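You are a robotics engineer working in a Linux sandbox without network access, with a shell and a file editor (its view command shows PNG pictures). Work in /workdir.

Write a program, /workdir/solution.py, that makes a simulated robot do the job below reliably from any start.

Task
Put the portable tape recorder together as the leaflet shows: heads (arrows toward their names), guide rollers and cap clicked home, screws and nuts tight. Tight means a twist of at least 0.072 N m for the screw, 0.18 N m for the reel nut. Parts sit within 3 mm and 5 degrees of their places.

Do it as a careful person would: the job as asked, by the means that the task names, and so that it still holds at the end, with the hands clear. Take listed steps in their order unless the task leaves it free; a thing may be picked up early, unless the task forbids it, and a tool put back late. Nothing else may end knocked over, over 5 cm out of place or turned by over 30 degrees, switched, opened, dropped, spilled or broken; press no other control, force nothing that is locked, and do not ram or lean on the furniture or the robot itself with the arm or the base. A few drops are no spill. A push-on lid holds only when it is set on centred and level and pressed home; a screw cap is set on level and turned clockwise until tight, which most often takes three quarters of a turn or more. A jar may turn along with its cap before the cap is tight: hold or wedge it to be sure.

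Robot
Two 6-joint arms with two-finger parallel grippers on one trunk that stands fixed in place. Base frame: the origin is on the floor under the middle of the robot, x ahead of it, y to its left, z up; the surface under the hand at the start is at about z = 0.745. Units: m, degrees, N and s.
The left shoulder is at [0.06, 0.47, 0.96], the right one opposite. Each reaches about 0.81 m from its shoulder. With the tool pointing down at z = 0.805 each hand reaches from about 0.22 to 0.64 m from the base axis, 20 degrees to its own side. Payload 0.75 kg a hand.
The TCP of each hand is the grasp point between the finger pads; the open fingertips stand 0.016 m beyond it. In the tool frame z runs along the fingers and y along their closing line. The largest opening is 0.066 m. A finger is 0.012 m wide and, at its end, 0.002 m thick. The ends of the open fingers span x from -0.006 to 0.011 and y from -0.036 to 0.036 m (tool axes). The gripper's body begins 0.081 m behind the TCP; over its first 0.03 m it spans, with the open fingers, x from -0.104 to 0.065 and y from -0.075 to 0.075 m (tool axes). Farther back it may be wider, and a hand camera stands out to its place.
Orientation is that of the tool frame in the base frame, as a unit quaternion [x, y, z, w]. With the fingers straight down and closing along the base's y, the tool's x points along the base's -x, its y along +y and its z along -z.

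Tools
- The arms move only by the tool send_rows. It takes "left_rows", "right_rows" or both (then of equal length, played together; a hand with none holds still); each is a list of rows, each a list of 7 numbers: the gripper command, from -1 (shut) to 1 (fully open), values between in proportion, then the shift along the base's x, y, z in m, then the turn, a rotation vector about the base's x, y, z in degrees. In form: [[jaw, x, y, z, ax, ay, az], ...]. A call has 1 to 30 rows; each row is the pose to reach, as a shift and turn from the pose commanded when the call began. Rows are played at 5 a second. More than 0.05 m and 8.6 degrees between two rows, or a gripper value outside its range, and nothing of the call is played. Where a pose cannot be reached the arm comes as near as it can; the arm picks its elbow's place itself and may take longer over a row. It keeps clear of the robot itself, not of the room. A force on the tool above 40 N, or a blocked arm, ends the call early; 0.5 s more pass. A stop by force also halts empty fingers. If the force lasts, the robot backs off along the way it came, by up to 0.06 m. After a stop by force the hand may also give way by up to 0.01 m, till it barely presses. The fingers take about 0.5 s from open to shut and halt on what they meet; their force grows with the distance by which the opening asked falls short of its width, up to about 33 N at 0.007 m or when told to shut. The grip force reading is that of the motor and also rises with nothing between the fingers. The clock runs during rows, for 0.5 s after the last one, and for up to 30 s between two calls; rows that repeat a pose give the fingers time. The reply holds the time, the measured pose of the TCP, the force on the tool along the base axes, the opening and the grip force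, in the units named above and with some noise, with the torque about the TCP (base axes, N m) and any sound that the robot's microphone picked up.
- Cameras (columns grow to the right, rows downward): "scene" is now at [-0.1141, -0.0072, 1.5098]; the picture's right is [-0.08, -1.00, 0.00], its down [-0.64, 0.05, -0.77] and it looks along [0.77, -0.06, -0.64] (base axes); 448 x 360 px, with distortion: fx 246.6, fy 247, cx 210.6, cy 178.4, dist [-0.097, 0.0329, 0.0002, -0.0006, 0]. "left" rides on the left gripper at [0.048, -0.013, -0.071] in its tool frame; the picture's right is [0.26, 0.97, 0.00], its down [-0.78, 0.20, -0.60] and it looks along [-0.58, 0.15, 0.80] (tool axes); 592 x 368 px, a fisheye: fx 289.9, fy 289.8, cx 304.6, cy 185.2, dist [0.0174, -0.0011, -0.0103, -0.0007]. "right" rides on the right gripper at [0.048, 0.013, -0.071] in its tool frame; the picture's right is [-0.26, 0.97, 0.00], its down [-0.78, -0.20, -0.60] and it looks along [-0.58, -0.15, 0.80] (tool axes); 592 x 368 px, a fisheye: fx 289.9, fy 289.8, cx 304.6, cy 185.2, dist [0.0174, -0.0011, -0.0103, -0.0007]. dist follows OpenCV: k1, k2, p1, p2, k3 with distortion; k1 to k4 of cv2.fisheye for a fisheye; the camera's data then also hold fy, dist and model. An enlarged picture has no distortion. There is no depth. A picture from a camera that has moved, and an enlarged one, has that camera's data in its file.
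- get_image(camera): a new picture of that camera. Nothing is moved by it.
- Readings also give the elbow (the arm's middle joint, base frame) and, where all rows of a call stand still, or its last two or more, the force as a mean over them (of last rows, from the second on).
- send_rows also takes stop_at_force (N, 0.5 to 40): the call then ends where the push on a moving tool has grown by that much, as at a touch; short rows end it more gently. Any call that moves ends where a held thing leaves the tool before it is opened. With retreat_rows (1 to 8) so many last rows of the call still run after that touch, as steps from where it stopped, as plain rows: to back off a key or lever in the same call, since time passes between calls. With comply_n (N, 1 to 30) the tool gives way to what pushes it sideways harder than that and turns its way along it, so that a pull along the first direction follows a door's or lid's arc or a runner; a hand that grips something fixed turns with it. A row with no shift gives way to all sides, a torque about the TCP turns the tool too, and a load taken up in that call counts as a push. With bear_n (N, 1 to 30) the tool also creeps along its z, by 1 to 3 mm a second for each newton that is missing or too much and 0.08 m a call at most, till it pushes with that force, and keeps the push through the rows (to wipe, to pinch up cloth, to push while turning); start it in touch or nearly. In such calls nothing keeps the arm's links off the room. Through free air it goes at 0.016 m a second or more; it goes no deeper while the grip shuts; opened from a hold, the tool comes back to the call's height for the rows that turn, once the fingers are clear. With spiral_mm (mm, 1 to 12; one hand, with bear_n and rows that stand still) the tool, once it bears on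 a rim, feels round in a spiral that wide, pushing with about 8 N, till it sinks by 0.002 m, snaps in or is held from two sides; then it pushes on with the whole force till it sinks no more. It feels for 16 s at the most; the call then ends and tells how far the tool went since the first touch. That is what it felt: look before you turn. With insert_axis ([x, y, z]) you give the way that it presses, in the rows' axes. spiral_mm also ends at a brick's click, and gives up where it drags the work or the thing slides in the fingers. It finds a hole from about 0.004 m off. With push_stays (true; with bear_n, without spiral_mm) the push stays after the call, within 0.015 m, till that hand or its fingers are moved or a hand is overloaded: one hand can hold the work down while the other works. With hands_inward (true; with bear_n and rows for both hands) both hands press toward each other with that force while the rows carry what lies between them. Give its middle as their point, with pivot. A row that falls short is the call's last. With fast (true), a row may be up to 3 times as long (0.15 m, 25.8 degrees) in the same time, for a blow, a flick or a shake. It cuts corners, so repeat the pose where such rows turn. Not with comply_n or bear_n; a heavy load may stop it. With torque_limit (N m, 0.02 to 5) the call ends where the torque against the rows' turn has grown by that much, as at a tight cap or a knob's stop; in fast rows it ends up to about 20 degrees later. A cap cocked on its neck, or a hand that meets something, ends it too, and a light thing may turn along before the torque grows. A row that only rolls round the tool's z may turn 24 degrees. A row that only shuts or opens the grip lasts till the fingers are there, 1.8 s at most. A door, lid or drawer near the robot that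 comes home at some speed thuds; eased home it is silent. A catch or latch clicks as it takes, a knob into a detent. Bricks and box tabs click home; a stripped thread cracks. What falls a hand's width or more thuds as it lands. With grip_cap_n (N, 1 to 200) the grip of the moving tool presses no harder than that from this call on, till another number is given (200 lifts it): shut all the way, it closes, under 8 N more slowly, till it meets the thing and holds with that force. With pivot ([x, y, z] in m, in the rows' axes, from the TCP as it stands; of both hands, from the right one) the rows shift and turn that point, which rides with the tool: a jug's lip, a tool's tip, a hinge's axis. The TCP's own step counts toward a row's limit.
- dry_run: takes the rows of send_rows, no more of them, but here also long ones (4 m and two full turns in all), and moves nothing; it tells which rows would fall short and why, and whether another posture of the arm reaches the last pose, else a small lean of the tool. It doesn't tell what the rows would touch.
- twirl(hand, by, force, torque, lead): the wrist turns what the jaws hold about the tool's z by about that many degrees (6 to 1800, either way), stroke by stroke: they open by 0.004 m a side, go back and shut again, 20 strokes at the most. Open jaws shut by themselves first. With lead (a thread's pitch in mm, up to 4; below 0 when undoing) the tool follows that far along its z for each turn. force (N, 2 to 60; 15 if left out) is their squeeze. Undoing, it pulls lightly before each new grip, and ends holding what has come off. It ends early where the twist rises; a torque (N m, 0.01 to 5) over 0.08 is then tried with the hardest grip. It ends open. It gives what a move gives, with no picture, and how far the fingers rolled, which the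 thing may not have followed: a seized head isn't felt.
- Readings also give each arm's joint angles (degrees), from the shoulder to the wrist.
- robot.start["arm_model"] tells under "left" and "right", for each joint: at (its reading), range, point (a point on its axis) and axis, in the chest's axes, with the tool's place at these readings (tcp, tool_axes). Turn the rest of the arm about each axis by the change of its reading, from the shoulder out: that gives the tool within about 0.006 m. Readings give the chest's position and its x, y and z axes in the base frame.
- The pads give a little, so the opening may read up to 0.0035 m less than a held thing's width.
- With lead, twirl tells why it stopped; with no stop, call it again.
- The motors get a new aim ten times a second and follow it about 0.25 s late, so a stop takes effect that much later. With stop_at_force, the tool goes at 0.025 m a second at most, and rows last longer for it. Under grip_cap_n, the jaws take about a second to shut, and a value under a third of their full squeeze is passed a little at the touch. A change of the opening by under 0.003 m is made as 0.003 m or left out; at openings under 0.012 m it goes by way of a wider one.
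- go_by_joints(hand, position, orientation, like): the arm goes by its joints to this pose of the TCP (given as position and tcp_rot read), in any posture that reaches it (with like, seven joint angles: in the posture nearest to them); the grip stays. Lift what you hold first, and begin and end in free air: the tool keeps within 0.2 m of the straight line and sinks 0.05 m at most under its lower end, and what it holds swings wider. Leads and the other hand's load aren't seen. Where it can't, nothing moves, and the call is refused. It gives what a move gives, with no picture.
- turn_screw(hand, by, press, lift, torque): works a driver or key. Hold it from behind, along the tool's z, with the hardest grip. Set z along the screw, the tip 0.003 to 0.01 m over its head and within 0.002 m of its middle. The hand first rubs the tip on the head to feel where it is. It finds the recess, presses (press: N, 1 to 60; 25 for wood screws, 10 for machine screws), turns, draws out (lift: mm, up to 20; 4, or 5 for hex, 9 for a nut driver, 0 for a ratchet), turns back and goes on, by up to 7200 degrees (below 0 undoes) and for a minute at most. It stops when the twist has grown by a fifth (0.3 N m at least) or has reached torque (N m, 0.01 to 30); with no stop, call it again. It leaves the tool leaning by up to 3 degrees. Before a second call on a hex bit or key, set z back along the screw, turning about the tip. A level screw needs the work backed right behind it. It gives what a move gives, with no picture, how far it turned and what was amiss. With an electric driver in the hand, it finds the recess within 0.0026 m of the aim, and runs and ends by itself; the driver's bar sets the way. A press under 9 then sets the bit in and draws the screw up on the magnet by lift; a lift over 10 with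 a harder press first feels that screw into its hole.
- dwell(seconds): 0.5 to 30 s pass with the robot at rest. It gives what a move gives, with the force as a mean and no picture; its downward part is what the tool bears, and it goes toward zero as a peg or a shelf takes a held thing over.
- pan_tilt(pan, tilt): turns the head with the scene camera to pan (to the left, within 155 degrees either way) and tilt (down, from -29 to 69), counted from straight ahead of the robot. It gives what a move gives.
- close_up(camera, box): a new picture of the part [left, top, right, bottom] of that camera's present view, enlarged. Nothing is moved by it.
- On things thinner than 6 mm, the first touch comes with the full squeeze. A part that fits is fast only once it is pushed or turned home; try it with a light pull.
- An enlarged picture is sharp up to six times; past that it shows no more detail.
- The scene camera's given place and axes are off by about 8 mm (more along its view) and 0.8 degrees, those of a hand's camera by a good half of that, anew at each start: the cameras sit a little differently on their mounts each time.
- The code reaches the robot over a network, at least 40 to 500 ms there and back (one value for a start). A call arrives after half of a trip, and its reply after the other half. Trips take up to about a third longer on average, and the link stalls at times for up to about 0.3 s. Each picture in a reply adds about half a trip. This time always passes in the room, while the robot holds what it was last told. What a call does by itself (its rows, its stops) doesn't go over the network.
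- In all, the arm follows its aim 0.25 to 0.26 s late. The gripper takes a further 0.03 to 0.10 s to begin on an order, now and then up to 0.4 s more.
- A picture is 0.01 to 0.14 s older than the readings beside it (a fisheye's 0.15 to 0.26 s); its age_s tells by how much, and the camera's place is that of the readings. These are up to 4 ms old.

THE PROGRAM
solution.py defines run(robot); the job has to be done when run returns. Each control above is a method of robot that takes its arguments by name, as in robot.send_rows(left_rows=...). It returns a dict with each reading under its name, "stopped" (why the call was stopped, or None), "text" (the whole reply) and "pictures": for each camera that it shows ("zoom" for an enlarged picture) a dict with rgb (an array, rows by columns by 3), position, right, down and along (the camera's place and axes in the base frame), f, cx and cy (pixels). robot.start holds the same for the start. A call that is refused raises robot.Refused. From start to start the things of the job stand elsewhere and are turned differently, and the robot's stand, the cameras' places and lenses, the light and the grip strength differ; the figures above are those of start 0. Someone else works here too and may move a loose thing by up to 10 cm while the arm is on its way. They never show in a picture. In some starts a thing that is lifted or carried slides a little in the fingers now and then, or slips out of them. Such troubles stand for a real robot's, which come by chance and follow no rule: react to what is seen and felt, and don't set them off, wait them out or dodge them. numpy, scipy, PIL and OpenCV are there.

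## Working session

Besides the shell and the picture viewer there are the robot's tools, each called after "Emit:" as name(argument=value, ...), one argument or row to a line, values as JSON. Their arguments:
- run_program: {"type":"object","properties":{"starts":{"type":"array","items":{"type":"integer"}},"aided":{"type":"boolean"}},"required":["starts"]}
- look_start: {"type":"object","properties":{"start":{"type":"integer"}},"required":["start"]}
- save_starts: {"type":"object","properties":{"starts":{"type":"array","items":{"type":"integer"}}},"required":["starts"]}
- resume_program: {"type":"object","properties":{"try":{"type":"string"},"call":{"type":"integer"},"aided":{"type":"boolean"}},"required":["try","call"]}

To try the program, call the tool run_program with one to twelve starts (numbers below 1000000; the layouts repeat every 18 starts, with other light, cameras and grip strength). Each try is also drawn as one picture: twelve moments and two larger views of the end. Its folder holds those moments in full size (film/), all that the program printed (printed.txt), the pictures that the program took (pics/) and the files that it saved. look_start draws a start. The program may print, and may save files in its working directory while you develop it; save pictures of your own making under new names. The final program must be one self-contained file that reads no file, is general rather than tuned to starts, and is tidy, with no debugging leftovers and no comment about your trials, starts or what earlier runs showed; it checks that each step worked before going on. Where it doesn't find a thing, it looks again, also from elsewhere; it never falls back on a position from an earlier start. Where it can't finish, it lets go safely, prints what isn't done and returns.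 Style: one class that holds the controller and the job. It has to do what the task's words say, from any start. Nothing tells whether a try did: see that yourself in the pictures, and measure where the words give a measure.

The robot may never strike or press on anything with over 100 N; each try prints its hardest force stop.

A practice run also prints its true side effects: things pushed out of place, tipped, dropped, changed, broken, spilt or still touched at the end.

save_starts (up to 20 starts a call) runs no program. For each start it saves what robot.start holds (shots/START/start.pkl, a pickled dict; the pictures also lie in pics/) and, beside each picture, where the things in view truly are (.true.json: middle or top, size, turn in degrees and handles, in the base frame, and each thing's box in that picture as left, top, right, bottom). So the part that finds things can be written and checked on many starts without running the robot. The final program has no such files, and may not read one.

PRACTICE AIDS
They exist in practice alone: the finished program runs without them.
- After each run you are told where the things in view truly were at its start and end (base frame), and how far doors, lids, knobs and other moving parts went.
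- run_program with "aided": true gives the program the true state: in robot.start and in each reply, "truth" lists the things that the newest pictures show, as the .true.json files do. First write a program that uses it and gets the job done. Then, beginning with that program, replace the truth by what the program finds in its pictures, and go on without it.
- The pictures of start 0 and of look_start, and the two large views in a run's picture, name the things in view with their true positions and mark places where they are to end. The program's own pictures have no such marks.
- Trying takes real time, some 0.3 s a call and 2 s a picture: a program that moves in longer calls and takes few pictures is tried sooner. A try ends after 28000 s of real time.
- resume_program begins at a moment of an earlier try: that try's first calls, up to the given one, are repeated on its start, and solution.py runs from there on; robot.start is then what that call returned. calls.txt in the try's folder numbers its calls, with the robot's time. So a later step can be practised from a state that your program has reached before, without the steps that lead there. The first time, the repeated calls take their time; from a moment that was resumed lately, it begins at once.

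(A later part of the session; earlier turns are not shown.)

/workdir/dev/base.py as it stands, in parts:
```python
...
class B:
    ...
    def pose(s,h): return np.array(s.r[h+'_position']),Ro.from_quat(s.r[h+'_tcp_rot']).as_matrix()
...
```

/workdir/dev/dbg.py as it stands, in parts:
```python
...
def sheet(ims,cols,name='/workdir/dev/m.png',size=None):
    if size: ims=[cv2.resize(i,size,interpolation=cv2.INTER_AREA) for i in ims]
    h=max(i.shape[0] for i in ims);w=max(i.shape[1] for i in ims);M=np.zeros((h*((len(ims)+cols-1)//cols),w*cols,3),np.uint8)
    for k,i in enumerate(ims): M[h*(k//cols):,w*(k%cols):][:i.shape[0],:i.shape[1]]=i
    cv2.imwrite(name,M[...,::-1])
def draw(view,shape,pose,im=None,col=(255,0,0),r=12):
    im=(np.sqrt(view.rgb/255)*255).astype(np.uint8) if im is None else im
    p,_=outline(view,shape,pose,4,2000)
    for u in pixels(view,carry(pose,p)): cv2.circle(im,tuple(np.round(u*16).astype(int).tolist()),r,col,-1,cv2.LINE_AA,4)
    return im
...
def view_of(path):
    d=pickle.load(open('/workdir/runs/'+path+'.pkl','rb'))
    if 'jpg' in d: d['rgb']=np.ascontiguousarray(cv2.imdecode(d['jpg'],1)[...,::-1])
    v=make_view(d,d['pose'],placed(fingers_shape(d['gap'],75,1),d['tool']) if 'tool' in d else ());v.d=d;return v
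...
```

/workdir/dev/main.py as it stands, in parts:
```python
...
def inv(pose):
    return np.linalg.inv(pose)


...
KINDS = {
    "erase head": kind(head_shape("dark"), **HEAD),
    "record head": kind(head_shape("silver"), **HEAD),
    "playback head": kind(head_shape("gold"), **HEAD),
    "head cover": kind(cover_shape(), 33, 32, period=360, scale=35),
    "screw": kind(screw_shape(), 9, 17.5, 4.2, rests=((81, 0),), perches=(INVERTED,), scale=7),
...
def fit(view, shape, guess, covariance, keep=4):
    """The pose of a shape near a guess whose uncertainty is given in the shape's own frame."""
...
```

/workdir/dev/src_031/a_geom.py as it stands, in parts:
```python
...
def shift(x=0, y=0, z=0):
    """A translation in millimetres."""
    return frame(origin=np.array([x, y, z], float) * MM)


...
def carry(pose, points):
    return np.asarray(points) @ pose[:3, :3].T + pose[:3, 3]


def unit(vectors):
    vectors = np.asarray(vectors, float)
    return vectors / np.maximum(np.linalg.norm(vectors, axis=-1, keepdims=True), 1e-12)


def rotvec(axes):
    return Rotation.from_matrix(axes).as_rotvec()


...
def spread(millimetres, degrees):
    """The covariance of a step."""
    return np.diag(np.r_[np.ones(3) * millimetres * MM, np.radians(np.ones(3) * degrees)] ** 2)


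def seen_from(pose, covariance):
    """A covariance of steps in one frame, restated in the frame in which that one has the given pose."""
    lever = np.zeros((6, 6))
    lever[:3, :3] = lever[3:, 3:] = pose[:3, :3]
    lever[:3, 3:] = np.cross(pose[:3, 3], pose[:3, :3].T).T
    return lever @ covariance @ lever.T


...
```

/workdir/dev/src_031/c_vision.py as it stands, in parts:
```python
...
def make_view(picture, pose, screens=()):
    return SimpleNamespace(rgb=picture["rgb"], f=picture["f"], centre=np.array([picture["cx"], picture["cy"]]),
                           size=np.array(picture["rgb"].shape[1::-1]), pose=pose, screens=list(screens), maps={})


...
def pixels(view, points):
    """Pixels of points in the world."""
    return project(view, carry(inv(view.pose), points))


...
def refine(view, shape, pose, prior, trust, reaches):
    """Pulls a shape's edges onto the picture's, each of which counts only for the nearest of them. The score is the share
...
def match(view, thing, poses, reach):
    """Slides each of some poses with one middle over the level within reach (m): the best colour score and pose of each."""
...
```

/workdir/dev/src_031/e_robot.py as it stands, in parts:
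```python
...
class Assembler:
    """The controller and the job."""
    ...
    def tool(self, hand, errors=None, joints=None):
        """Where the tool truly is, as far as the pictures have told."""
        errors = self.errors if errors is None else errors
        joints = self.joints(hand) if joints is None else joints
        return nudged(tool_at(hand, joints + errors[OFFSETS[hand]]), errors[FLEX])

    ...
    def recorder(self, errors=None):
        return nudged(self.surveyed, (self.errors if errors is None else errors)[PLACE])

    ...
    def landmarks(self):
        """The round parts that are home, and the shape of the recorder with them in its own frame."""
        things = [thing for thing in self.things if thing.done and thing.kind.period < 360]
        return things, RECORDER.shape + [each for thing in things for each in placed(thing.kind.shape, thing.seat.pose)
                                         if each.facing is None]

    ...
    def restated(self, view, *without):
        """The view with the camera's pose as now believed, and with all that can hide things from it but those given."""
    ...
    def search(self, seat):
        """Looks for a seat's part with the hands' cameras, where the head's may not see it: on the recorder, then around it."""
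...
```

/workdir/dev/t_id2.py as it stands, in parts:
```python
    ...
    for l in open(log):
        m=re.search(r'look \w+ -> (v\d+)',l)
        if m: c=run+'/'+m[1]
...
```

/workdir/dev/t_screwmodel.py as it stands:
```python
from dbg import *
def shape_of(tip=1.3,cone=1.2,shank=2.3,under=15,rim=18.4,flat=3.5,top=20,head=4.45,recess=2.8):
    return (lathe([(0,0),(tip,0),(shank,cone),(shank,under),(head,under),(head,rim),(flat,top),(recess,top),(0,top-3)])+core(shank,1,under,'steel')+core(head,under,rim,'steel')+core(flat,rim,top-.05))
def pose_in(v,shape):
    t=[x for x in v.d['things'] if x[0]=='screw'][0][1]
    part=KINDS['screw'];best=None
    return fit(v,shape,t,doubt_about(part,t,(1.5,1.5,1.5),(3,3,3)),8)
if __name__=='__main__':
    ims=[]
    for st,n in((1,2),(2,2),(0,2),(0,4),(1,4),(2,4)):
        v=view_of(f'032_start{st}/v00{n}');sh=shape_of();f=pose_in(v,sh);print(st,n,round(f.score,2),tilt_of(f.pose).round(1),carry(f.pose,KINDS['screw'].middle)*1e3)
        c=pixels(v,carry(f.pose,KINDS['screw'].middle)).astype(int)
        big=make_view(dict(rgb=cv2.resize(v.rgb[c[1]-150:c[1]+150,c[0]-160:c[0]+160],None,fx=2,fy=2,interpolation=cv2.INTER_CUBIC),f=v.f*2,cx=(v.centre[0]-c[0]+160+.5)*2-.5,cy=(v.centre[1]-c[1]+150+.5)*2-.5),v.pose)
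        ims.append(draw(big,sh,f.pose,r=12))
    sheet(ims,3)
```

View /workdir/dev/m.png

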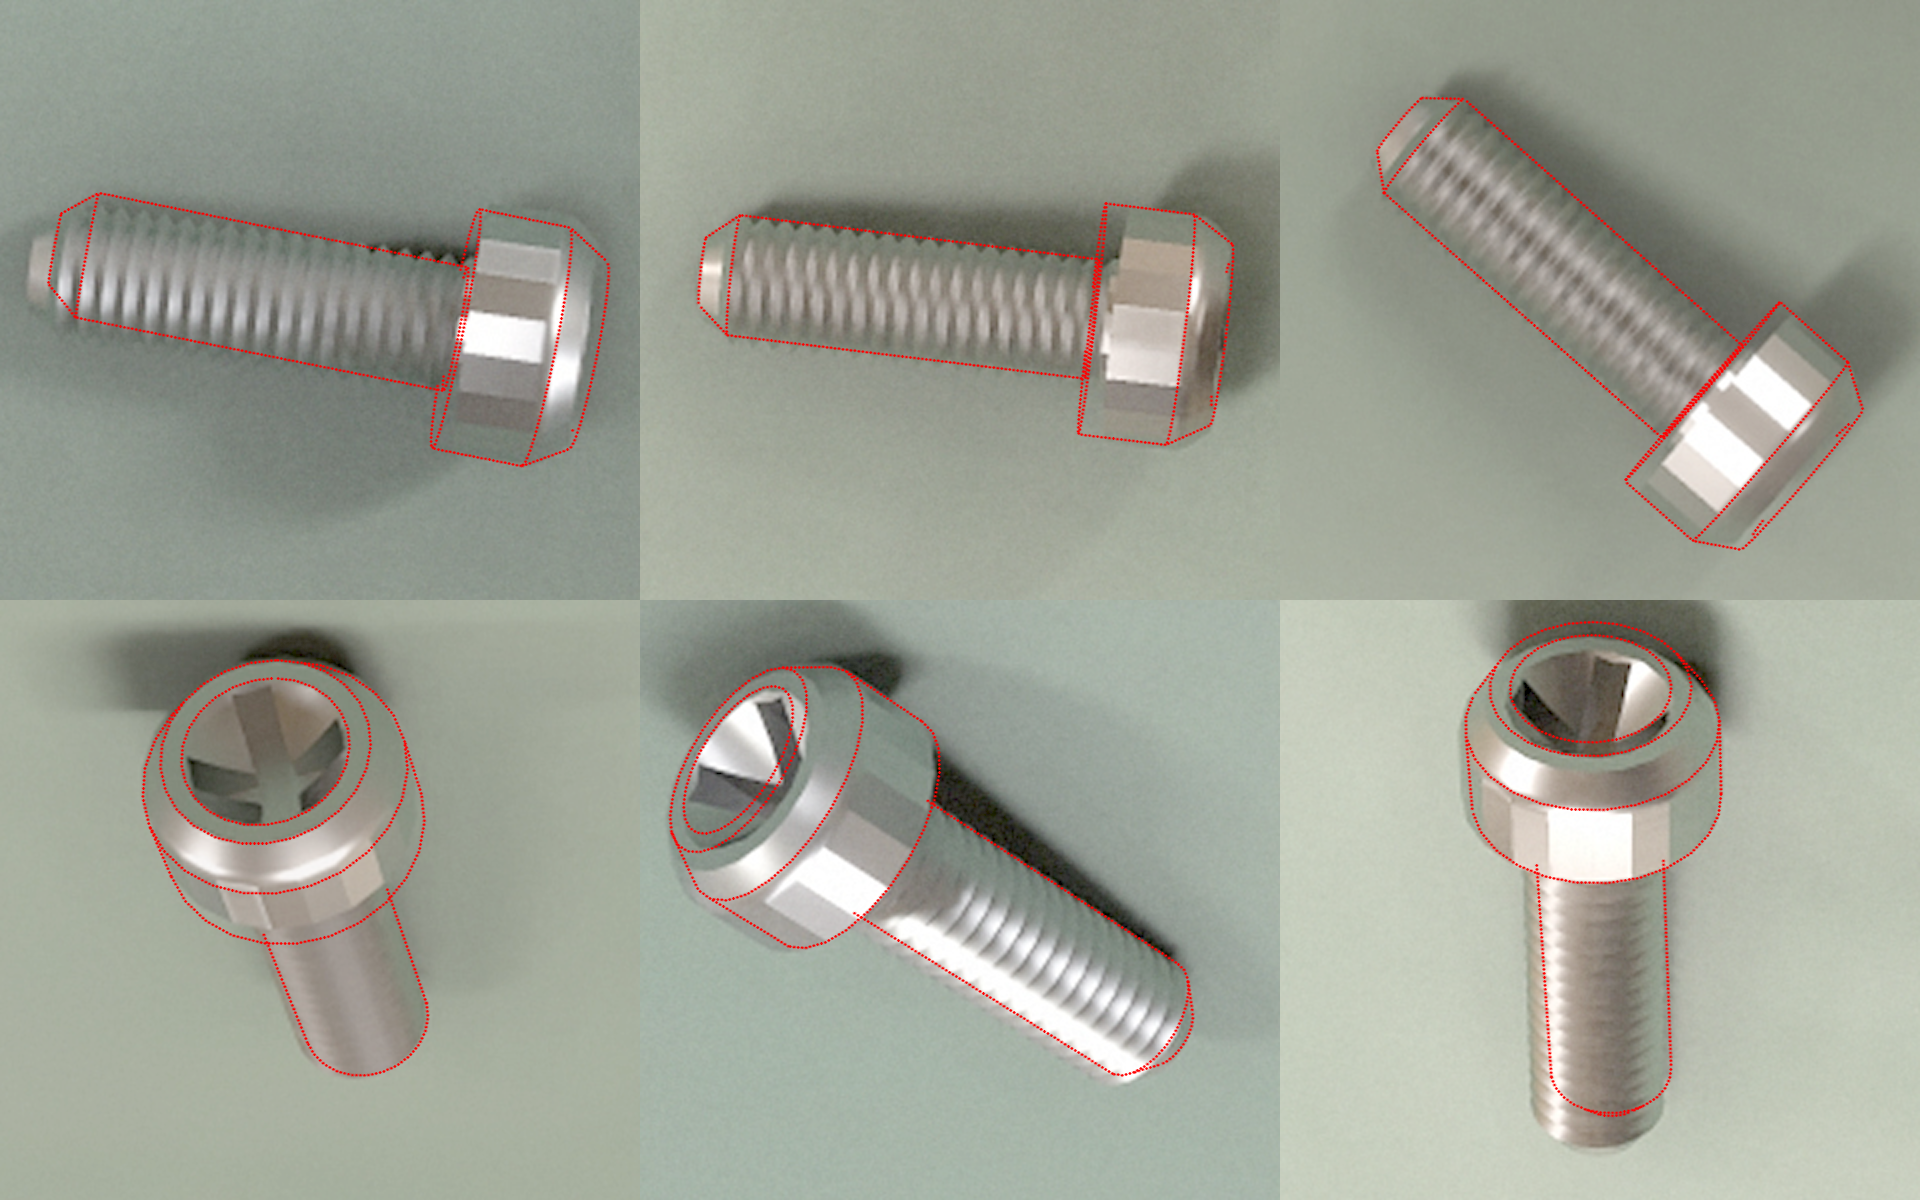

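```bash
cd /workdir/dev; cat t_ease.py | head -30; cat > t_heldscrew.py <<'E'
from dbg import *
from t_screwmodel import shape_of
import re
NEW=shape_of(tip=1.3,cone=1.2,shank=2.42,under=15.5,rim=18.4,flat=3.5,head=4.45,recess=2.7);OLD=KINDS['screw'].shape
def cases(batch):
    for f in sorted(glob.glob(f'/workdir/runs/{batch}*/log.txt')):
        L=[l for l in open(f) if '##' not in l];first=False
        for i,l in enumerate(L):
            if 'TAKE screw' in l: lean=int(l.split('lean')[1].split()[0]);first=True
            elif 'TAKE' in l: first=False
            m=re.search(r'look \w+ -> (v\d+)',l)
            if m and first and ' held ' in L[i+1]:
                first=False;yield f.split('/')[3]+'/'+m[1],lean
if __name__=='__main__':
  ims=[]
  for name,lean in cases(sys.argv[1]):
    v=view_of(name);t=[x for x in v.d['things'] if x[3]][0];tool=v.d['tool'];out=[]
    for sh in(OLD,NEW):
        f=fit(v,sh,tool@t[1],seen_from(inv(t[1])@shift(z=12),spread((1.5,.4,1.5),(2,4,2))),4)
        p=inv(tool)@f.pose;rec=inv(v.d['rec'])@tool
        out+=['%.2f'%f.score,'head',((carry(p,(0,0,.017))-carry(t[1],(0,0,.017)))*1e3).round(1),'tip',((p-t[1])[:3,3]*1e3).round(1),'%.1f'%np.degrees(rotvec(p[:3,:3]@t[1][:3,:3].T))[1],'|']
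    print(name[9:],lean,*out)
    c=pixels(v,carry(f.pose,KINDS['screw'].middle)).astype(int)
    big=make_view(dict(rgb=cv2.resize(v.rgb[c[1]-70:c[1]+70,c[0]-50:c[0]+50],None,fx=3,fy=3,interpolation=cv2.INTER_CUBIC),f=v.f*3,cx=(v.centre[0]-c[0]+50+.5)*3-.5,cy=(v.centre[1]-c[1]+70+.5)*3-.5),v.pose,v.screens)
    im=draw(big,NEW,f.pose,r=10);cv2.putText(im,f'{name[9:]} {lean}',(3,15),0,.5,(255,255,0),1);ims.append(im)
  sheet(ims[:18],6)
E
python3 t_heldscrew.py 031
```

```text
import sys,glob,re
for f in sorted(glob.glob('/workdir/runs/%s*/log.txt'%sys.argv[1])):
    on=False;out=''
    for l in open(f):
        if '##' in l: continue
        if '=====' in l:
            if out: print(out)
            on='screw' in l and 'insert' in l;out=''
        if not on: continue
        w=l.split()
        if 'TAKE' in l and 'last True' in l: out+='\n%s %s %s lean %s tilts %s|'%(f.split('start')[1][:3],w[0],w[3],w[5],l.split('tilts')[1].split('cpu')[0]);last=True
        if not out: continue
        if w[1]=='second': out+=' 2nd %s'%w[2]
        if w[1]=='held': out+=' H'+l.split('held')[1].split('grip at')[0].strip()+' '+re.sub(r'\s+',' ',l.split('grip at')[1].split('slid')[0].strip())+'r'+re.sub(r'\s+',' ',l.split('] [')[-1].split(']')[0]).split()[1]
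        if 'MEASURE head cover' in l: out+=' C'+re.sub(r'\s+',' ',l[l.index('['):l.index(']')+1])
        if w[1]=='creep':
            p=l.split('|')[1];v=[float(x) for x in p[p.index('[')+1:p.index(']')].split()];F=p.split('F')[1].replace('[',' ').replace(']',' ').split()
            out+=('\n     ' if not out.endswith(')') else ' ')+'(%s: %.1f %.1f %.1f F%s)'%(w[3],*v,F[2][:-1])
        if 'MEASURE screw' in l: out+='\n      => '+l.split('screw')[1].split('truth')[0].strip()
        if 'MISHAP' in l or '!!' in l: out+='\n   '+l.strip()[:110]
    if out: print(out)
180/v043 40 0.66 head [0.6 0.  0.4] tip [0.9 0.  0.1] 1.5 | 0.54 head [ 0.8 -0.1  1. ] tip [ 0.9 -0.   0.9] 0.5 |
180/v052 75 0.75 head [-0.7  0.   0.9] tip [-0.9  0.4  1.6] -2.5 | 0.66 head [-0.3  0.1 -0.5] tip [-0.2  0.6 -1. ] 1.9 |
180/v055 40 0.78 head [0.7 0.  1.2] tip [ 2.1 -0.  -0.1] 6.3 | 0.70 head [1.3 0.1 0.7] tip [ 1.9 -0.3  0.1] 2.9 |
181/v047 40 0.61 head [ 0.4 -0.1  1.8] tip [0.5 0.  1.7] 0.4 | 0.60 head [ 0.4 -0.2  1.3] tip [0.5 0.  1.2] 0.6 |
181/v052 -90 0.40 head [-0.7 -0.5  1.2] tip [-0.6 -0.9  0.7] -1.8 | 0.51 head [0.1 0.2 0.1] tip [ 0.1  0.4 -0. ] -0.4 |
181/v055 40 0.65 head [-1.   0.1  0.6] tip [-0.5  0.3  0.2] 2.3 | 0.68 head [-0.6  0.   0.6] tip [-0.2  0.3  0.1] 2.1 |
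182/v046 -95 0.43 head [-1.  -0.3  0.5] tip [-1.  -0.6  0.9] 1.5 | 0.53 head [-1.4 -0.3  0.2] tip [-1.4 -0.5  0.4] 0.5 |
182/v049 40 0.73 head [-0.9 -0.2  0.2] tip [-0.3 -0.3 -0.3] 2.9 | 0.68 head [-0.3 -0.1 -0.1] tip [-0.  -0.4 -0.3] 1.0 |
182/v054 -80 0.64 head [-1.1  0.2 -0.1] tip [-1.1  0.4 -0. ] 0.4 | 0.81 head [-1.   0.1 -0.4] tip [-1.   0.4 -0.3] 0.4 |
182/v057 -45 0.60 head [-1.1  0.2  0.8] tip [-1.4  0.3  0.5] -1.4 | 0.76 head [-0.6  0.2 -0.1] tip [-0.7  0.2 -0.2] -0.6 |
184/v081 45 0.75 head [-0.8  0.   1.3] tip [-2.  -0.3  2.4] -5.4 | 0.70 head [0.4 0.  1.4] tip [ 0.6 -0.1  1.1] 1.3 |
184/v086 50 0.65 head [-0.1  0.  -0.2] tip [ 0.5  0.  -0.8] 2.8 | 0.65 head [ 0.2 -0.   0.5] tip [0.6 0.1 0. ] 2.2 |
187/v046 -60 0.63 head [-0.7 -0.   0.9] tip [-0.7  0.   0.9] -0.1 | 0.85 head [-0.2 -0.1 -0.1] tip [-0.1 -0.   0.2] 1.2 |
187/v051 50 0.60 head [ 1.1 -0.5  0. ] tip [ 1.1 -1.2  0. ] 0.0 | 0.48 head [ 1.3 -0.5  0.4] tip [ 1.3 -1.3  0.2] 0.5 |
189/v048 40 0.66 head [-0.2  0.   0.2] tip [ 0.2  0.4 -0.2] 1.7 | 0.66 head [0.1 0.  0.6] tip [0.5 0.5 0.3] 1.5 |
189/v053 -55 0.64 head [-0.9 -0.1  0.2] tip [-1.  -0.1  0. ] -0.5 | 0.70 head [-0.4 -0.1 -0.8] tip [-0.3 -0.2 -0.7] 0.4 |
190/v065 40 0.80 head [-0.1 -0.2  1.1] tip [-0.2 -0.6  1.2] -0.4 | 0.83 head [ 0.  -0.3  0.4] tip [ 0.3 -0.7  0.2] 1.3 |
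190/v070 -60 0.79 head [-1.4 -0.1 -0.1] tip [-1.4  0.2 -0.2] -0.4 | 0.81 head [-1.2 -0.1 -0.6] tip [-1.2  0.2 -0.5] 0.1 |
192/v053 100 0.62 head [-0.3 -0.1 -1.5] tip [-0.1 -0.3 -0.7] -3.0 | 0.63 head [-0.  -0.1 -1.3] tip [ 0.1 -0.3 -0.7] -2.1 |
192/v056 40 0.68 head [-0.3  0.3  0.6] tip [0.2 0.6 0.2] 2.4 | 0.67 head [-0.1  0.4  1.2] tip [0.4 0.6 0.8] 2.1 |
192/v063 -80 0.62 head [-2.2 -0.3  0.6] tip [-2.3 -0.4 -0.1] -2.4 | 0.64 head [-1.3 -0.2 -0.5] tip [-1.1 -0.3  0.3] 2.7 |
192/v066 -40 0.44 head [-2.  -0.3 -1.2] tip [-1.8 -0.1 -1. ] 1.0 | 0.61 head [-2.3  0.1 -0.7] tip [-2.   0.1 -0.5] 1.3 |
194/v055 45 0.67 head [ 0.9 -0.2  0.9] tip [ 1.1 -0.1  0.6] 1.2 | 0.63 head [ 1.2 -0.1  1.3] tip [ 1.4 -0.1  1.1] 0.7 |
194/v068 90 0.53 head [-0.9  0.2  1.2] tip [-0.9  0.6  0.9] 0.8 | 0.66 head [-0.5 -0.  -0.7] tip [-0.5  0.3 -0.7] 0.2 |
194/v071 40 0.57 head [-0.8 -0.3  1.1] tip [-0.3 -0.1  0.6] 2.5 | 0.53 head [-0.4 -0.1  0.5] tip [ 0.  -0.1  0.2] 1.6 |
196/v049 -60 0.68 head [-1.1  0.4  1.3] tip [-1.2  0.4  1. ] -1.0 | 0.84 head [-0.6  0.2  0.8] tip [-0.4  0.3  1.3] 1.9 |
196/v058 -50 0.73 head [-1.2  0.2  0.7] tip [-1.3  0.2  0.6] -0.6 | 0.87 head [-0.6  0.1 -0.3] tip [-0.1  0.   0.2] 2.6 |
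197/v050 80 0.64 head [0.7 0.3 1.3] tip [0.6 1.  1.5] -0.5 | 0.62 head [0.3 0.2 0.9] tip [0.3 0.9 0.5] 1.1 |
197/v053 40 0.60 head [-0.7 -0.2 -0.1] tip [-0.3 -0.3 -0.5] 1.7 | 0.54 head [-0.4 -0.2  0.5] tip [-0.2 -0.2  0.3] 0.7 |
197/v062 -90 0.57 head [-0.2 -0.   1. ] tip [-0.2 -0.3  0.9] -0.3 | 0.66 head [-0.  -0.   0.4] tip [ 0.  -0.4  0.3] -0.4 |
197/v065 40 0.71 head [-0.1 -0.   1.2] tip [-0.6  0.1  1.5] -1.8 | 0.55 head [-0.3 -0.   1.1] tip [-0.3  0.   1.1] -0.1 |
```

View /workdir/dev/m.png

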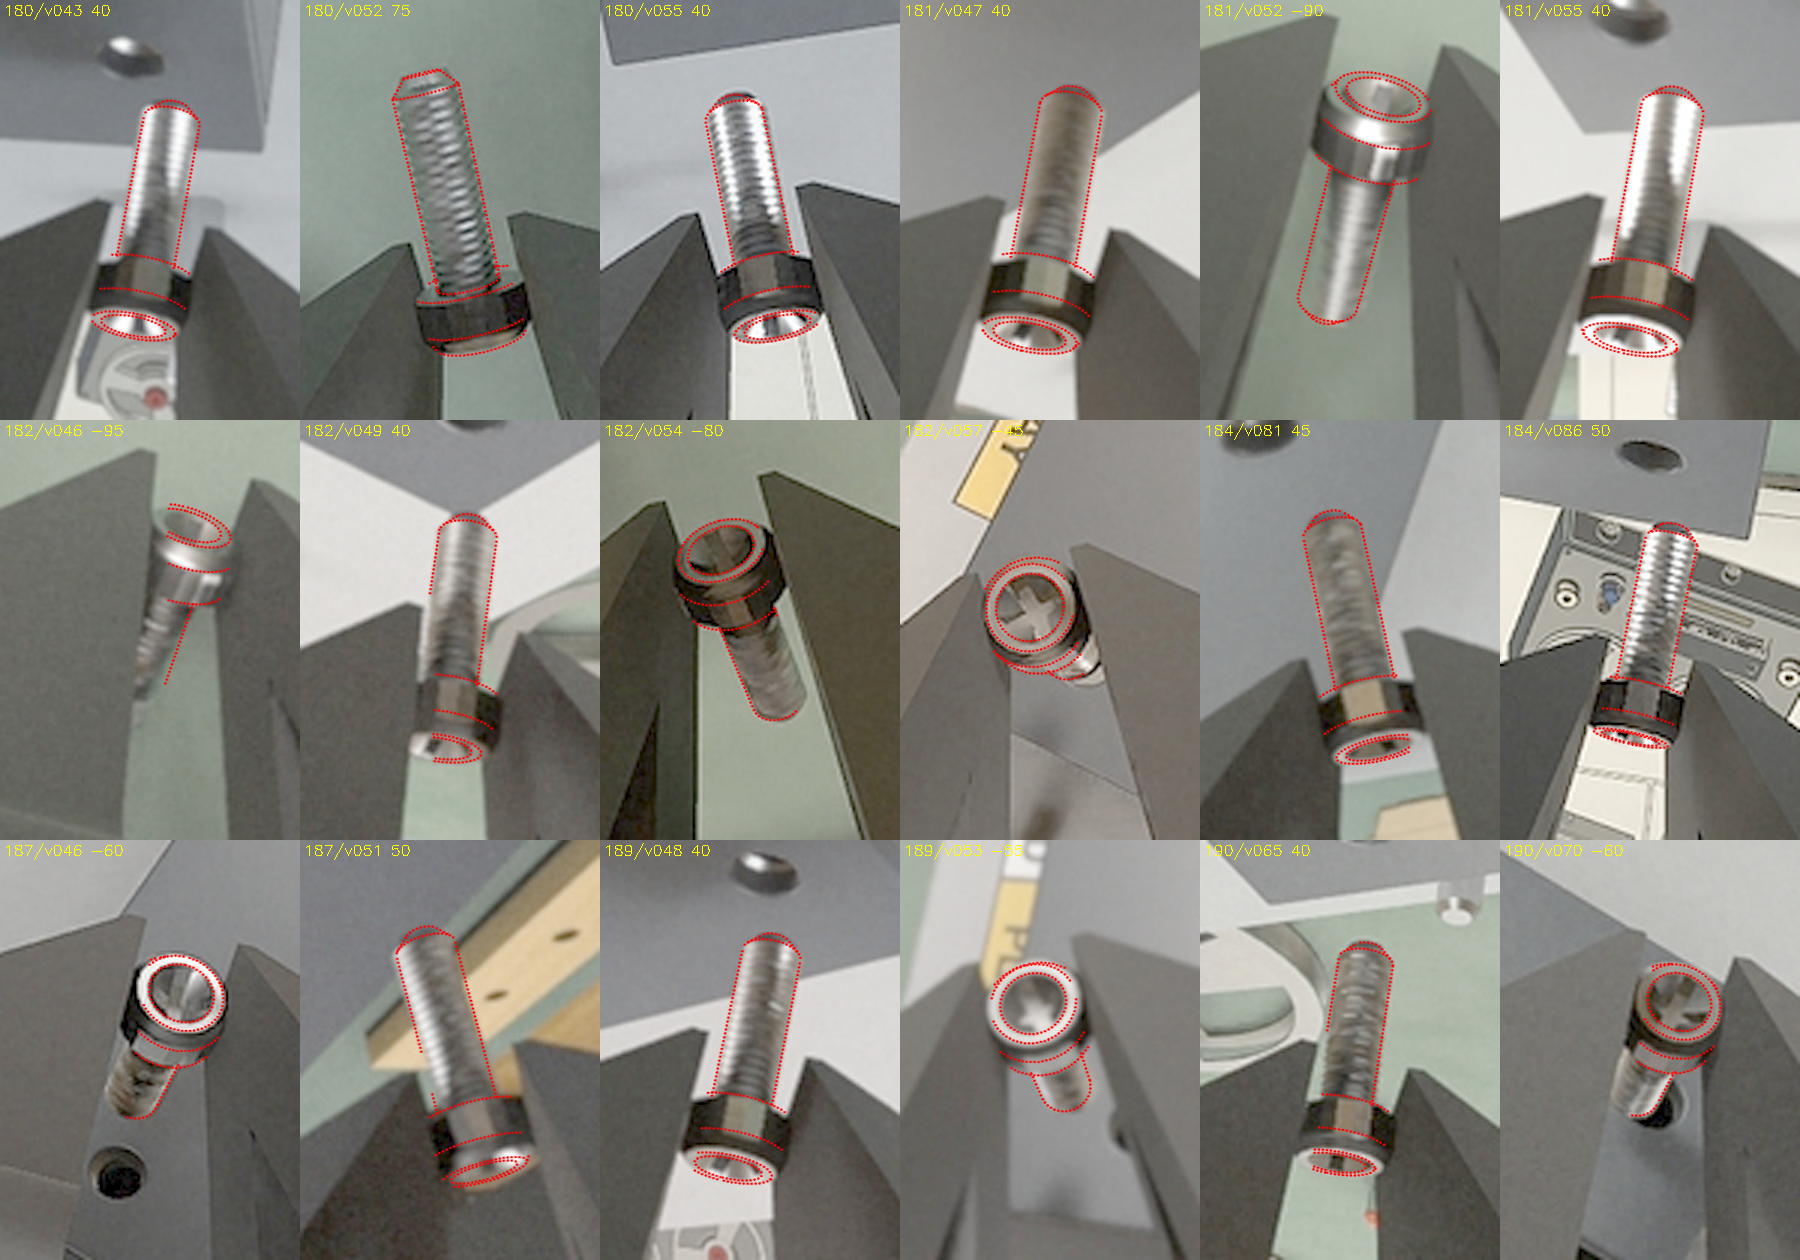

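```bash
cd /workdir/dev; cat > t_screwtune.py <<'E'
from t_heldscrew import *
from multiprocessing import Pool
C=[]
for name,lean in cases('031'):
    v=view_of(name);t=[x for x in v.d['things'] if x[3]][0];g=v.d['tool']@t[1];cov=seen_from(inv(t[1])@shift(z=12),spread((1.5,.4,1.5),(2,4,2)))
    C.append((v,g,cov,fit(v,NEW,g,cov,4).pose,lean))
def ev(p):
    sh=shape_of(**p);o=[]
    for v,g,cov,st,lean in C:
        f=refine(v,sh,st,g,np.linalg.inv(cov),(4,3));ray=unit(g[:3,3]-v.pose[:3,3]);o.append((f.score,(f.pose-g)[:3,3]@ray*1e3,lean))
    o=np.array(o);return o[:,0].mean(),o[o[:,2]>0,1].mean(),o[o[:,2]<0,1].mean(),o[o[:,2]>0,1].std(),o[o[:,2]<0,1].std()
p=dict(tip=1.3,cone=1.2,shank=2.42,under=15.5,rim=18.4,flat=3.5,head=4.45,recess=2.7)
for it in range(2):
  for k in p:
    vals=p[k]+np.array([-.3,-.2,-.1,0,.1,.2,.3])*(.5 if k in('shank','head') else 1);r=[ev(dict(p,**{k:x})) for x in vals];b=int(np.argmax([x[0] for x in r]));p[k]=round(vals[b],2)
    print(k,p[k],np.array([x[0] for x in r])*100,np.array(r[b][1:]))
print(p)
E
timeout 550 python3 t_screwtune.py; python3 t_ease.py 031_start19[67] | cut -c1-260
```

```text
tip 1.6 [65.58 64.78 66.07 66.   66.11 66.16 67.45] [0.39 0.38 0.64 0.43]
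cone 1.2 [66.9  66.95 67.08 67.45 65.74 65.65 65.85] [0.39 0.38 0.64 0.43]
shank 2.27 [68.58 67.41 67.56 67.45 66.07 64.18 62.36] [0.08 0.35 0.71 0.37]
under 15.8 [67.09 67.34 67.96 68.58 69.2  69.25 69.47] [0.23 0.2  0.66 0.39]
rim 18.7 [67.72 68.37 68.77 69.47 69.53 70.25 70.44] [0.24 0.23 0.67 0.37]
flat 3.8 [67.81 69.21 69.06 70.44 71.21 73.84 75.36] [0.18 0.48 0.67 0.33]
head 4.3 [76.07 75.83 74.34 75.36 75.4  74.5  69.34] [0.19 0.39 0.68 0.33]
recess 2.8 [74.6  75.24 75.87 76.07 76.3  75.82 75.44] [0.2  0.47 0.68 0.35]
tip 1.5 [74.77 75.61 76.85 76.3  75.59 76.01 75.14] [0.14 0.47 0.65 0.32]
cone 1.2 [76.07 75.52 75.98 76.85 75.29 74.21 74.15] [0.14 0.47 0.65 0.32]
shank 2.27 [74.78 75.88 75.78 76.85 76.35 75.92 73.97] [0.14 0.47 0.65 0.32]
under 15.9 [75.45 75.7  76.19 76.85 76.87 75.37 75.18] [0.15 0.42 0.62 0.33]
rim 19.0 [70.37 70.42 75.66 76.87 76.9  77.   77.26] [0.22 0.47 0.61 0.38]
flat 3.6 [76.   77.51 77.22 77.26 75.41 75.16 74.41] [0.25 0.3  0.64 0.38]
head 4.3 [76.68 75.87 76.73 77.51 76.51 77.05 76.9 ] [0.25 0.3  0.64 0.38]
recess 2.8 [76.86 77.31 77.33 77.51 76.22 76.07 74.62] [0.25 0.3  0.64 0.38]
{'tip': np.float64(1.5), 'cone': np.float64(1.2), 'shank': np.float64(2.27), 'under': np.float64(15.9), 'rim': np.float64(19.0), 'flat': np.float64(3.6), 'head': np.float64(4.3), 'recess': np.float64(2.8)}

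196 616 right lean -60 tilts  21 60 | 2nd 0.51 H0.61 [ 0.5 0.4 13.7]r-0.4 C[-0. 0.2 0.2] H0.62 [ 0.2 0.6 13.8]r-0.2 C[0.2 0.2 0.2]
     (3: 0.5 0.8 13.7 F0) (0: 0.5 0.8 13.7 F0) (4: -0.2 0.5 13.3 F1) (3: -0.0 0.4 12.0 F7) (0: -0.0 0.4 12.0 F7) (0: -0.0 0.4 12.0 F7) H0.69 [-0.5 0.6 13.8]r-2.3 C[-0.2 0. 0.3] H0.68 [-0.4 0.6 13.8]r-0.1 C[0.1 0.2 0.5]
     (3: 0.1 0.1 15.6 F3) (2: 0.0 -0.0 13.2 F2) (0: 0.0 -0.0 13.2 F2) (4: -0.4 0.4 12.3 F5) (1: -0.2 0.5 11.9 F7) (0: -0.2 0.5 11.9 F7) H0.75 [-0.6 0.6 14.2]r-1.4 C[-0.2 0.1 0.7] H0.70 [-0.6 0.6 14.2]r-0.1 C[-0.1 0.1 0.8]
     (1: 0.6 0.4 14.4 F2) (4: 2.0 1.0 12.7 F2) (2: 0.7 0.2 12.5 F2) (2: 0.5 0.3 11.6 F2) (2: 0.1 0.3 10.9 F4) (2: 1.8 -0.2 4.9 F2)
      => True 0.76 [-0.  -0.   3.2] yaw 0.14 tilt 0.17

196 720 right lean -50 tilts  31 50 | 2nd 0.45 H0.76 [ 3. 0.2 14.1]r-0.5 C[-0.6 0. 0.5] H0.68 [ 2.9 0.2 14.1]r-0.2 C[-0.5 -0.1 0.4]
     (3: -0.0 0.9 15.4 F1) (3: -0.1 1.0 13.1 F1) (2: 0.0 0.2 13.5 F0) (4: -0.3 0.2 9.6 F0) (2: -0.4 0.5 8.1 F1) (2: 0.3 0.0 6.9 F1) (1: 0.1 -0.2 5.1 F2)
      => True 0.77 [-0.1  0.   3. ] yaw 0.26 tilt 0.54

197 555 left lean 50 tilts  31 50 | 2nd 0.45 H0.61 [ 3.4 0.3 12.8]r-0.3
197 594 left lean 40 tilts  41 40 | 2nd 0.47 H0.57 [ 0.6 -0.1 13. ]r-1.1 C[-0.2 0.4 -0.8] H0.63 [ 0.6 -0. 13.1]r-0.1 C[ 0.2 0.3 -0.9]
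     (4: -0.2 1.0 15.6 F4) (4: -0.1 0.7 15.5 F4) (4: 0.4 1.0 15.5 F6) (4: -0.4 0.6 15.3 F10) (2: 0.0 0.8 15.4 F11) (2: 0.1 0.9 15.4 F11) H0.54 0.55 [-1.2 -0. 15.5]r8.8 C[-0.1 0.4 -1.1] H0.78 [-1.3 0.1 15.6]r-0.3 C[ 0.5 0.2 -0.9]
     (4: -0.6 -0.3 12.6 F1) (1: 0.5 0.1 12.3 F1) (3: -0.1 0.0 14.2 F1) (1: 0.4 -0.2 10.9 F1) (1: 0.6 -0.2 9.3 F1) (2: 0.1 -0.8 5.9 F1)
   674   !! stopped in row 2 (left hand): the held thing left the tool; the commanded pose is now the measured on
      => False 0.41 [ 0.6 -2.3 10.1] yaw 111.94 tilt 0.57
   678 MISHAP screw: the screw does not show on its place
      => True 0.68 [-0.7  0.8 11.3] yaw 0.1 tilt 5.47

197 740 left lean 40 tilts  41 40 | 2nd 0.55 H0.71 [ 0.8 -0. 13.7]r-1.8 C[ 0.5 2. -1.2] H0.72 [ 0.7 -0.1 13.8]r-0.3 C[ 0.5 2. -1.3]
     (4: 0.6 2.9 15.6 F2) (4: 0.4 2.5 15.5 F6) (4: -0.5 1.9 15.4 F6) (4: -0.0 -1.4 7.0 F-1) (2: 1.5 0.8 7.0 F1) (2: 1.2 0.8 4.9 F0)
      => True 0.49 [ 0.2 -0.8  5.6] yaw 0.02 tilt 3.99
```

```bash
cd /workdir/dev; python3 - <<'E'
import glob,re,numpy as np
rows=[]
for f in sorted(glob.glob('/workdir/runs/031*/log.txt')):
    seat='';v='';prev=None
    for l in open(f):
        if '=====' in l: seat=l.split('=====')[1].strip()
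        m=re.search(r'-> (v\d+)',l)
        if m: v=m[1]
        m=re.match(r'\s*(\d+)\s+rec (True|False) ([\d. ]+?) (\d+) \[(.*)\]',l)
        if m and seat:
            sc=[float(x) for x in m[3].split()];d=np.array(m[5].split(),float)
            rows.append((f.split('start')[1][:3],v,seat,m[2]=='True',sc,int(m[4]),d))
print(len(rows),sum(r[3] for r in rows))
import collections
c=collections.Counter()
for r in rows:
    sc=r[4];b=0
    for i in (1,2):
        if len(sc)>i and sc[i]>max(sc[b]+.1,.7*(i==2)): b=i
    c[r[3],b]+=1
    if r[3] and (b>0 or (np.linalg.norm(r[6][3:])>1.0 and sc[0]<0.6 and np.argmax(sc)==0)): print(r[0],r[1],r[2],sc,b,r[5],r[6])
print(c)
by=collections.defaultdict(list)
for r in rows: by[' '.join(r[2].split()[:-2])+' '+r[2].split()[-1]].append((r[3],r[4][0],r[5]))
for k,x in by.items(): x=np.array(x);print(k,len(x),x[:,0].mean().round(2),np.percentile(x[:,1],[10,50]).round(2),np.percentile(x[:,2],[10,50]))
E
```

```text
991 948
182 v089 roller cap 8 insert [0.54, 0.67, 0.67] 1 341 [ 0.6  2.7 -1.   0.2  0.3 -0.2]
187 v098 reel table 11 insert [0.66, 0.73, 0.83] 2 63 [ 1.5  2.2 -0.1 -0.   0.  -2. ]
187 v120 empty reel 13 insert [0.46, 0.67, 0.7] 1 233 [ 3.3 -6.9  0.3  0.1 -0.1  1.7]
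196 v029 record head 1 insert [0.66, 0.77] 1 207 [ 0.   0.1  0.5  0.2  0.  -0. ]
Counter({(True, 0): 944, (False, 0): 42, (True, 1): 3, (True, 2): 1, (False, 1): 1})
erase head insert 63 1.0 [0.76 0.83] [211.8 276. ]
record head insert 55 1.0 [0.74 0.8 ] [252.6 285. ]
playback head insert 57 1.0 [0.77 0.81] [257.4 288. ]
head cover insert 35 1.0 [0.81 0.86] [ 96.8 140. ]
screw insert 91 1.0 [0.73 0.81] [ 80. 259.]
screw finish 138 1.0 [0.73 0.81] [ 81.7 207.5]
capstan sleeve insert 30 1.0 [0.74 0.78] [120.9 182.5]
pinch roller insert 36 1.0 [0.76 0.82] [161.  222.5]
roller cap insert 43 1.0 [0.63 0.73] [166. 237.]
guide roller insert 85 1.0 [0.76 0.83] [ 95.4 160. ]
reel table insert 66 1.0 [0.72 0.81] [ 71.5 143. ]
empty reel insert 76 0.49 [0.22 0.39] [176.5 320.5]
reel nut insert 54 1.0 [0.47 0.52] [217.6 326. ]
reel nut finish 152 0.97 [0.45 0.51] [224.2 295. ]
erase head finish 4 1.0 [0.75 0.76] [301.6 326.5]
record head finish 6 1.0 [0.78 0.8 ] [350.5 360. ]
```

```bash
cd /workdir/dev; cat > t_reelrec.py <<'E'
from harness import *
import re
def world(name):
    v=view_of(name);s=main.Assembler.__new__(main.Assembler);d=v.d
    s.things=[SimpleNamespace(name=n,kind=THINGS[n],pose=p,seat=k and SEATS[k-1],done=dn,h=h) for n,p,k,h,dn in d['things']]
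    s.held=next((t for t in s.things if t.h),None);s.surveyed=d['rec'];s.errors=np.zeros(36)
    s.tool=lambda h:d['tool'];s.mount=lambda h:inv(d['tool'])@d['pose'];s.gap=lambda h:d['gap'];v.hand='left'
    return v,s
if __name__=='__main__':
  ims=[];out=[]
  for f in sorted(glob.glob('/workdir/runs/031*/log.txt'))[:int(sys.argv[1])]:
    seat=''
    for l in open(f):
        if '=====' in l: seat=l.split('=====')[1].strip()
        m=re.search(r'-> (v\d+)',l)
        if m: n=m[1]
        if ' rec ' in l and 'SURVEY' not in l and (seat.startswith('empty reel') or seat=='reel nut 16 insert'):
            v,s=world(f.split('/')[3]+'/'+n);things,shape=s.landmarks();s.restated(v,*things)
            r=fit(v,shape,s.recorder(),spread(1,.3),0);out.append((seat[0]=='e',s.held is not None,r.score))
            if len(ims)<6 and len(out)%2: im=draw(v,shape,r.pose);cv2.putText(im,'%s %.2f'%(n,r.score),(3,20),0,.7,(255,255,0),2);ims.append(im)
  o=np.array(out)
  for a in(1,0):
    for b in(1,0): print(a,b,np.sort(o[(o[:,0]==a)&(o[:,1]==b),2]))
  sheet(ims,3)
E
python3 t_reelrec.py 4
```

```text
1 1 [0.2  0.25 0.34 0.39 0.4  0.46 0.47 0.49 0.5  0.5  0.56 0.56 0.67 0.68 0.7  0.73]
1 0 [0.54 0.54 0.54 0.57 0.59 0.6  0.62 0.66]
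0 1 [0.51 0.52 0.53 0.54 0.54 0.54 0.56 0.56]
0 0 [0.51 0.52 0.52 0.6 ]
```

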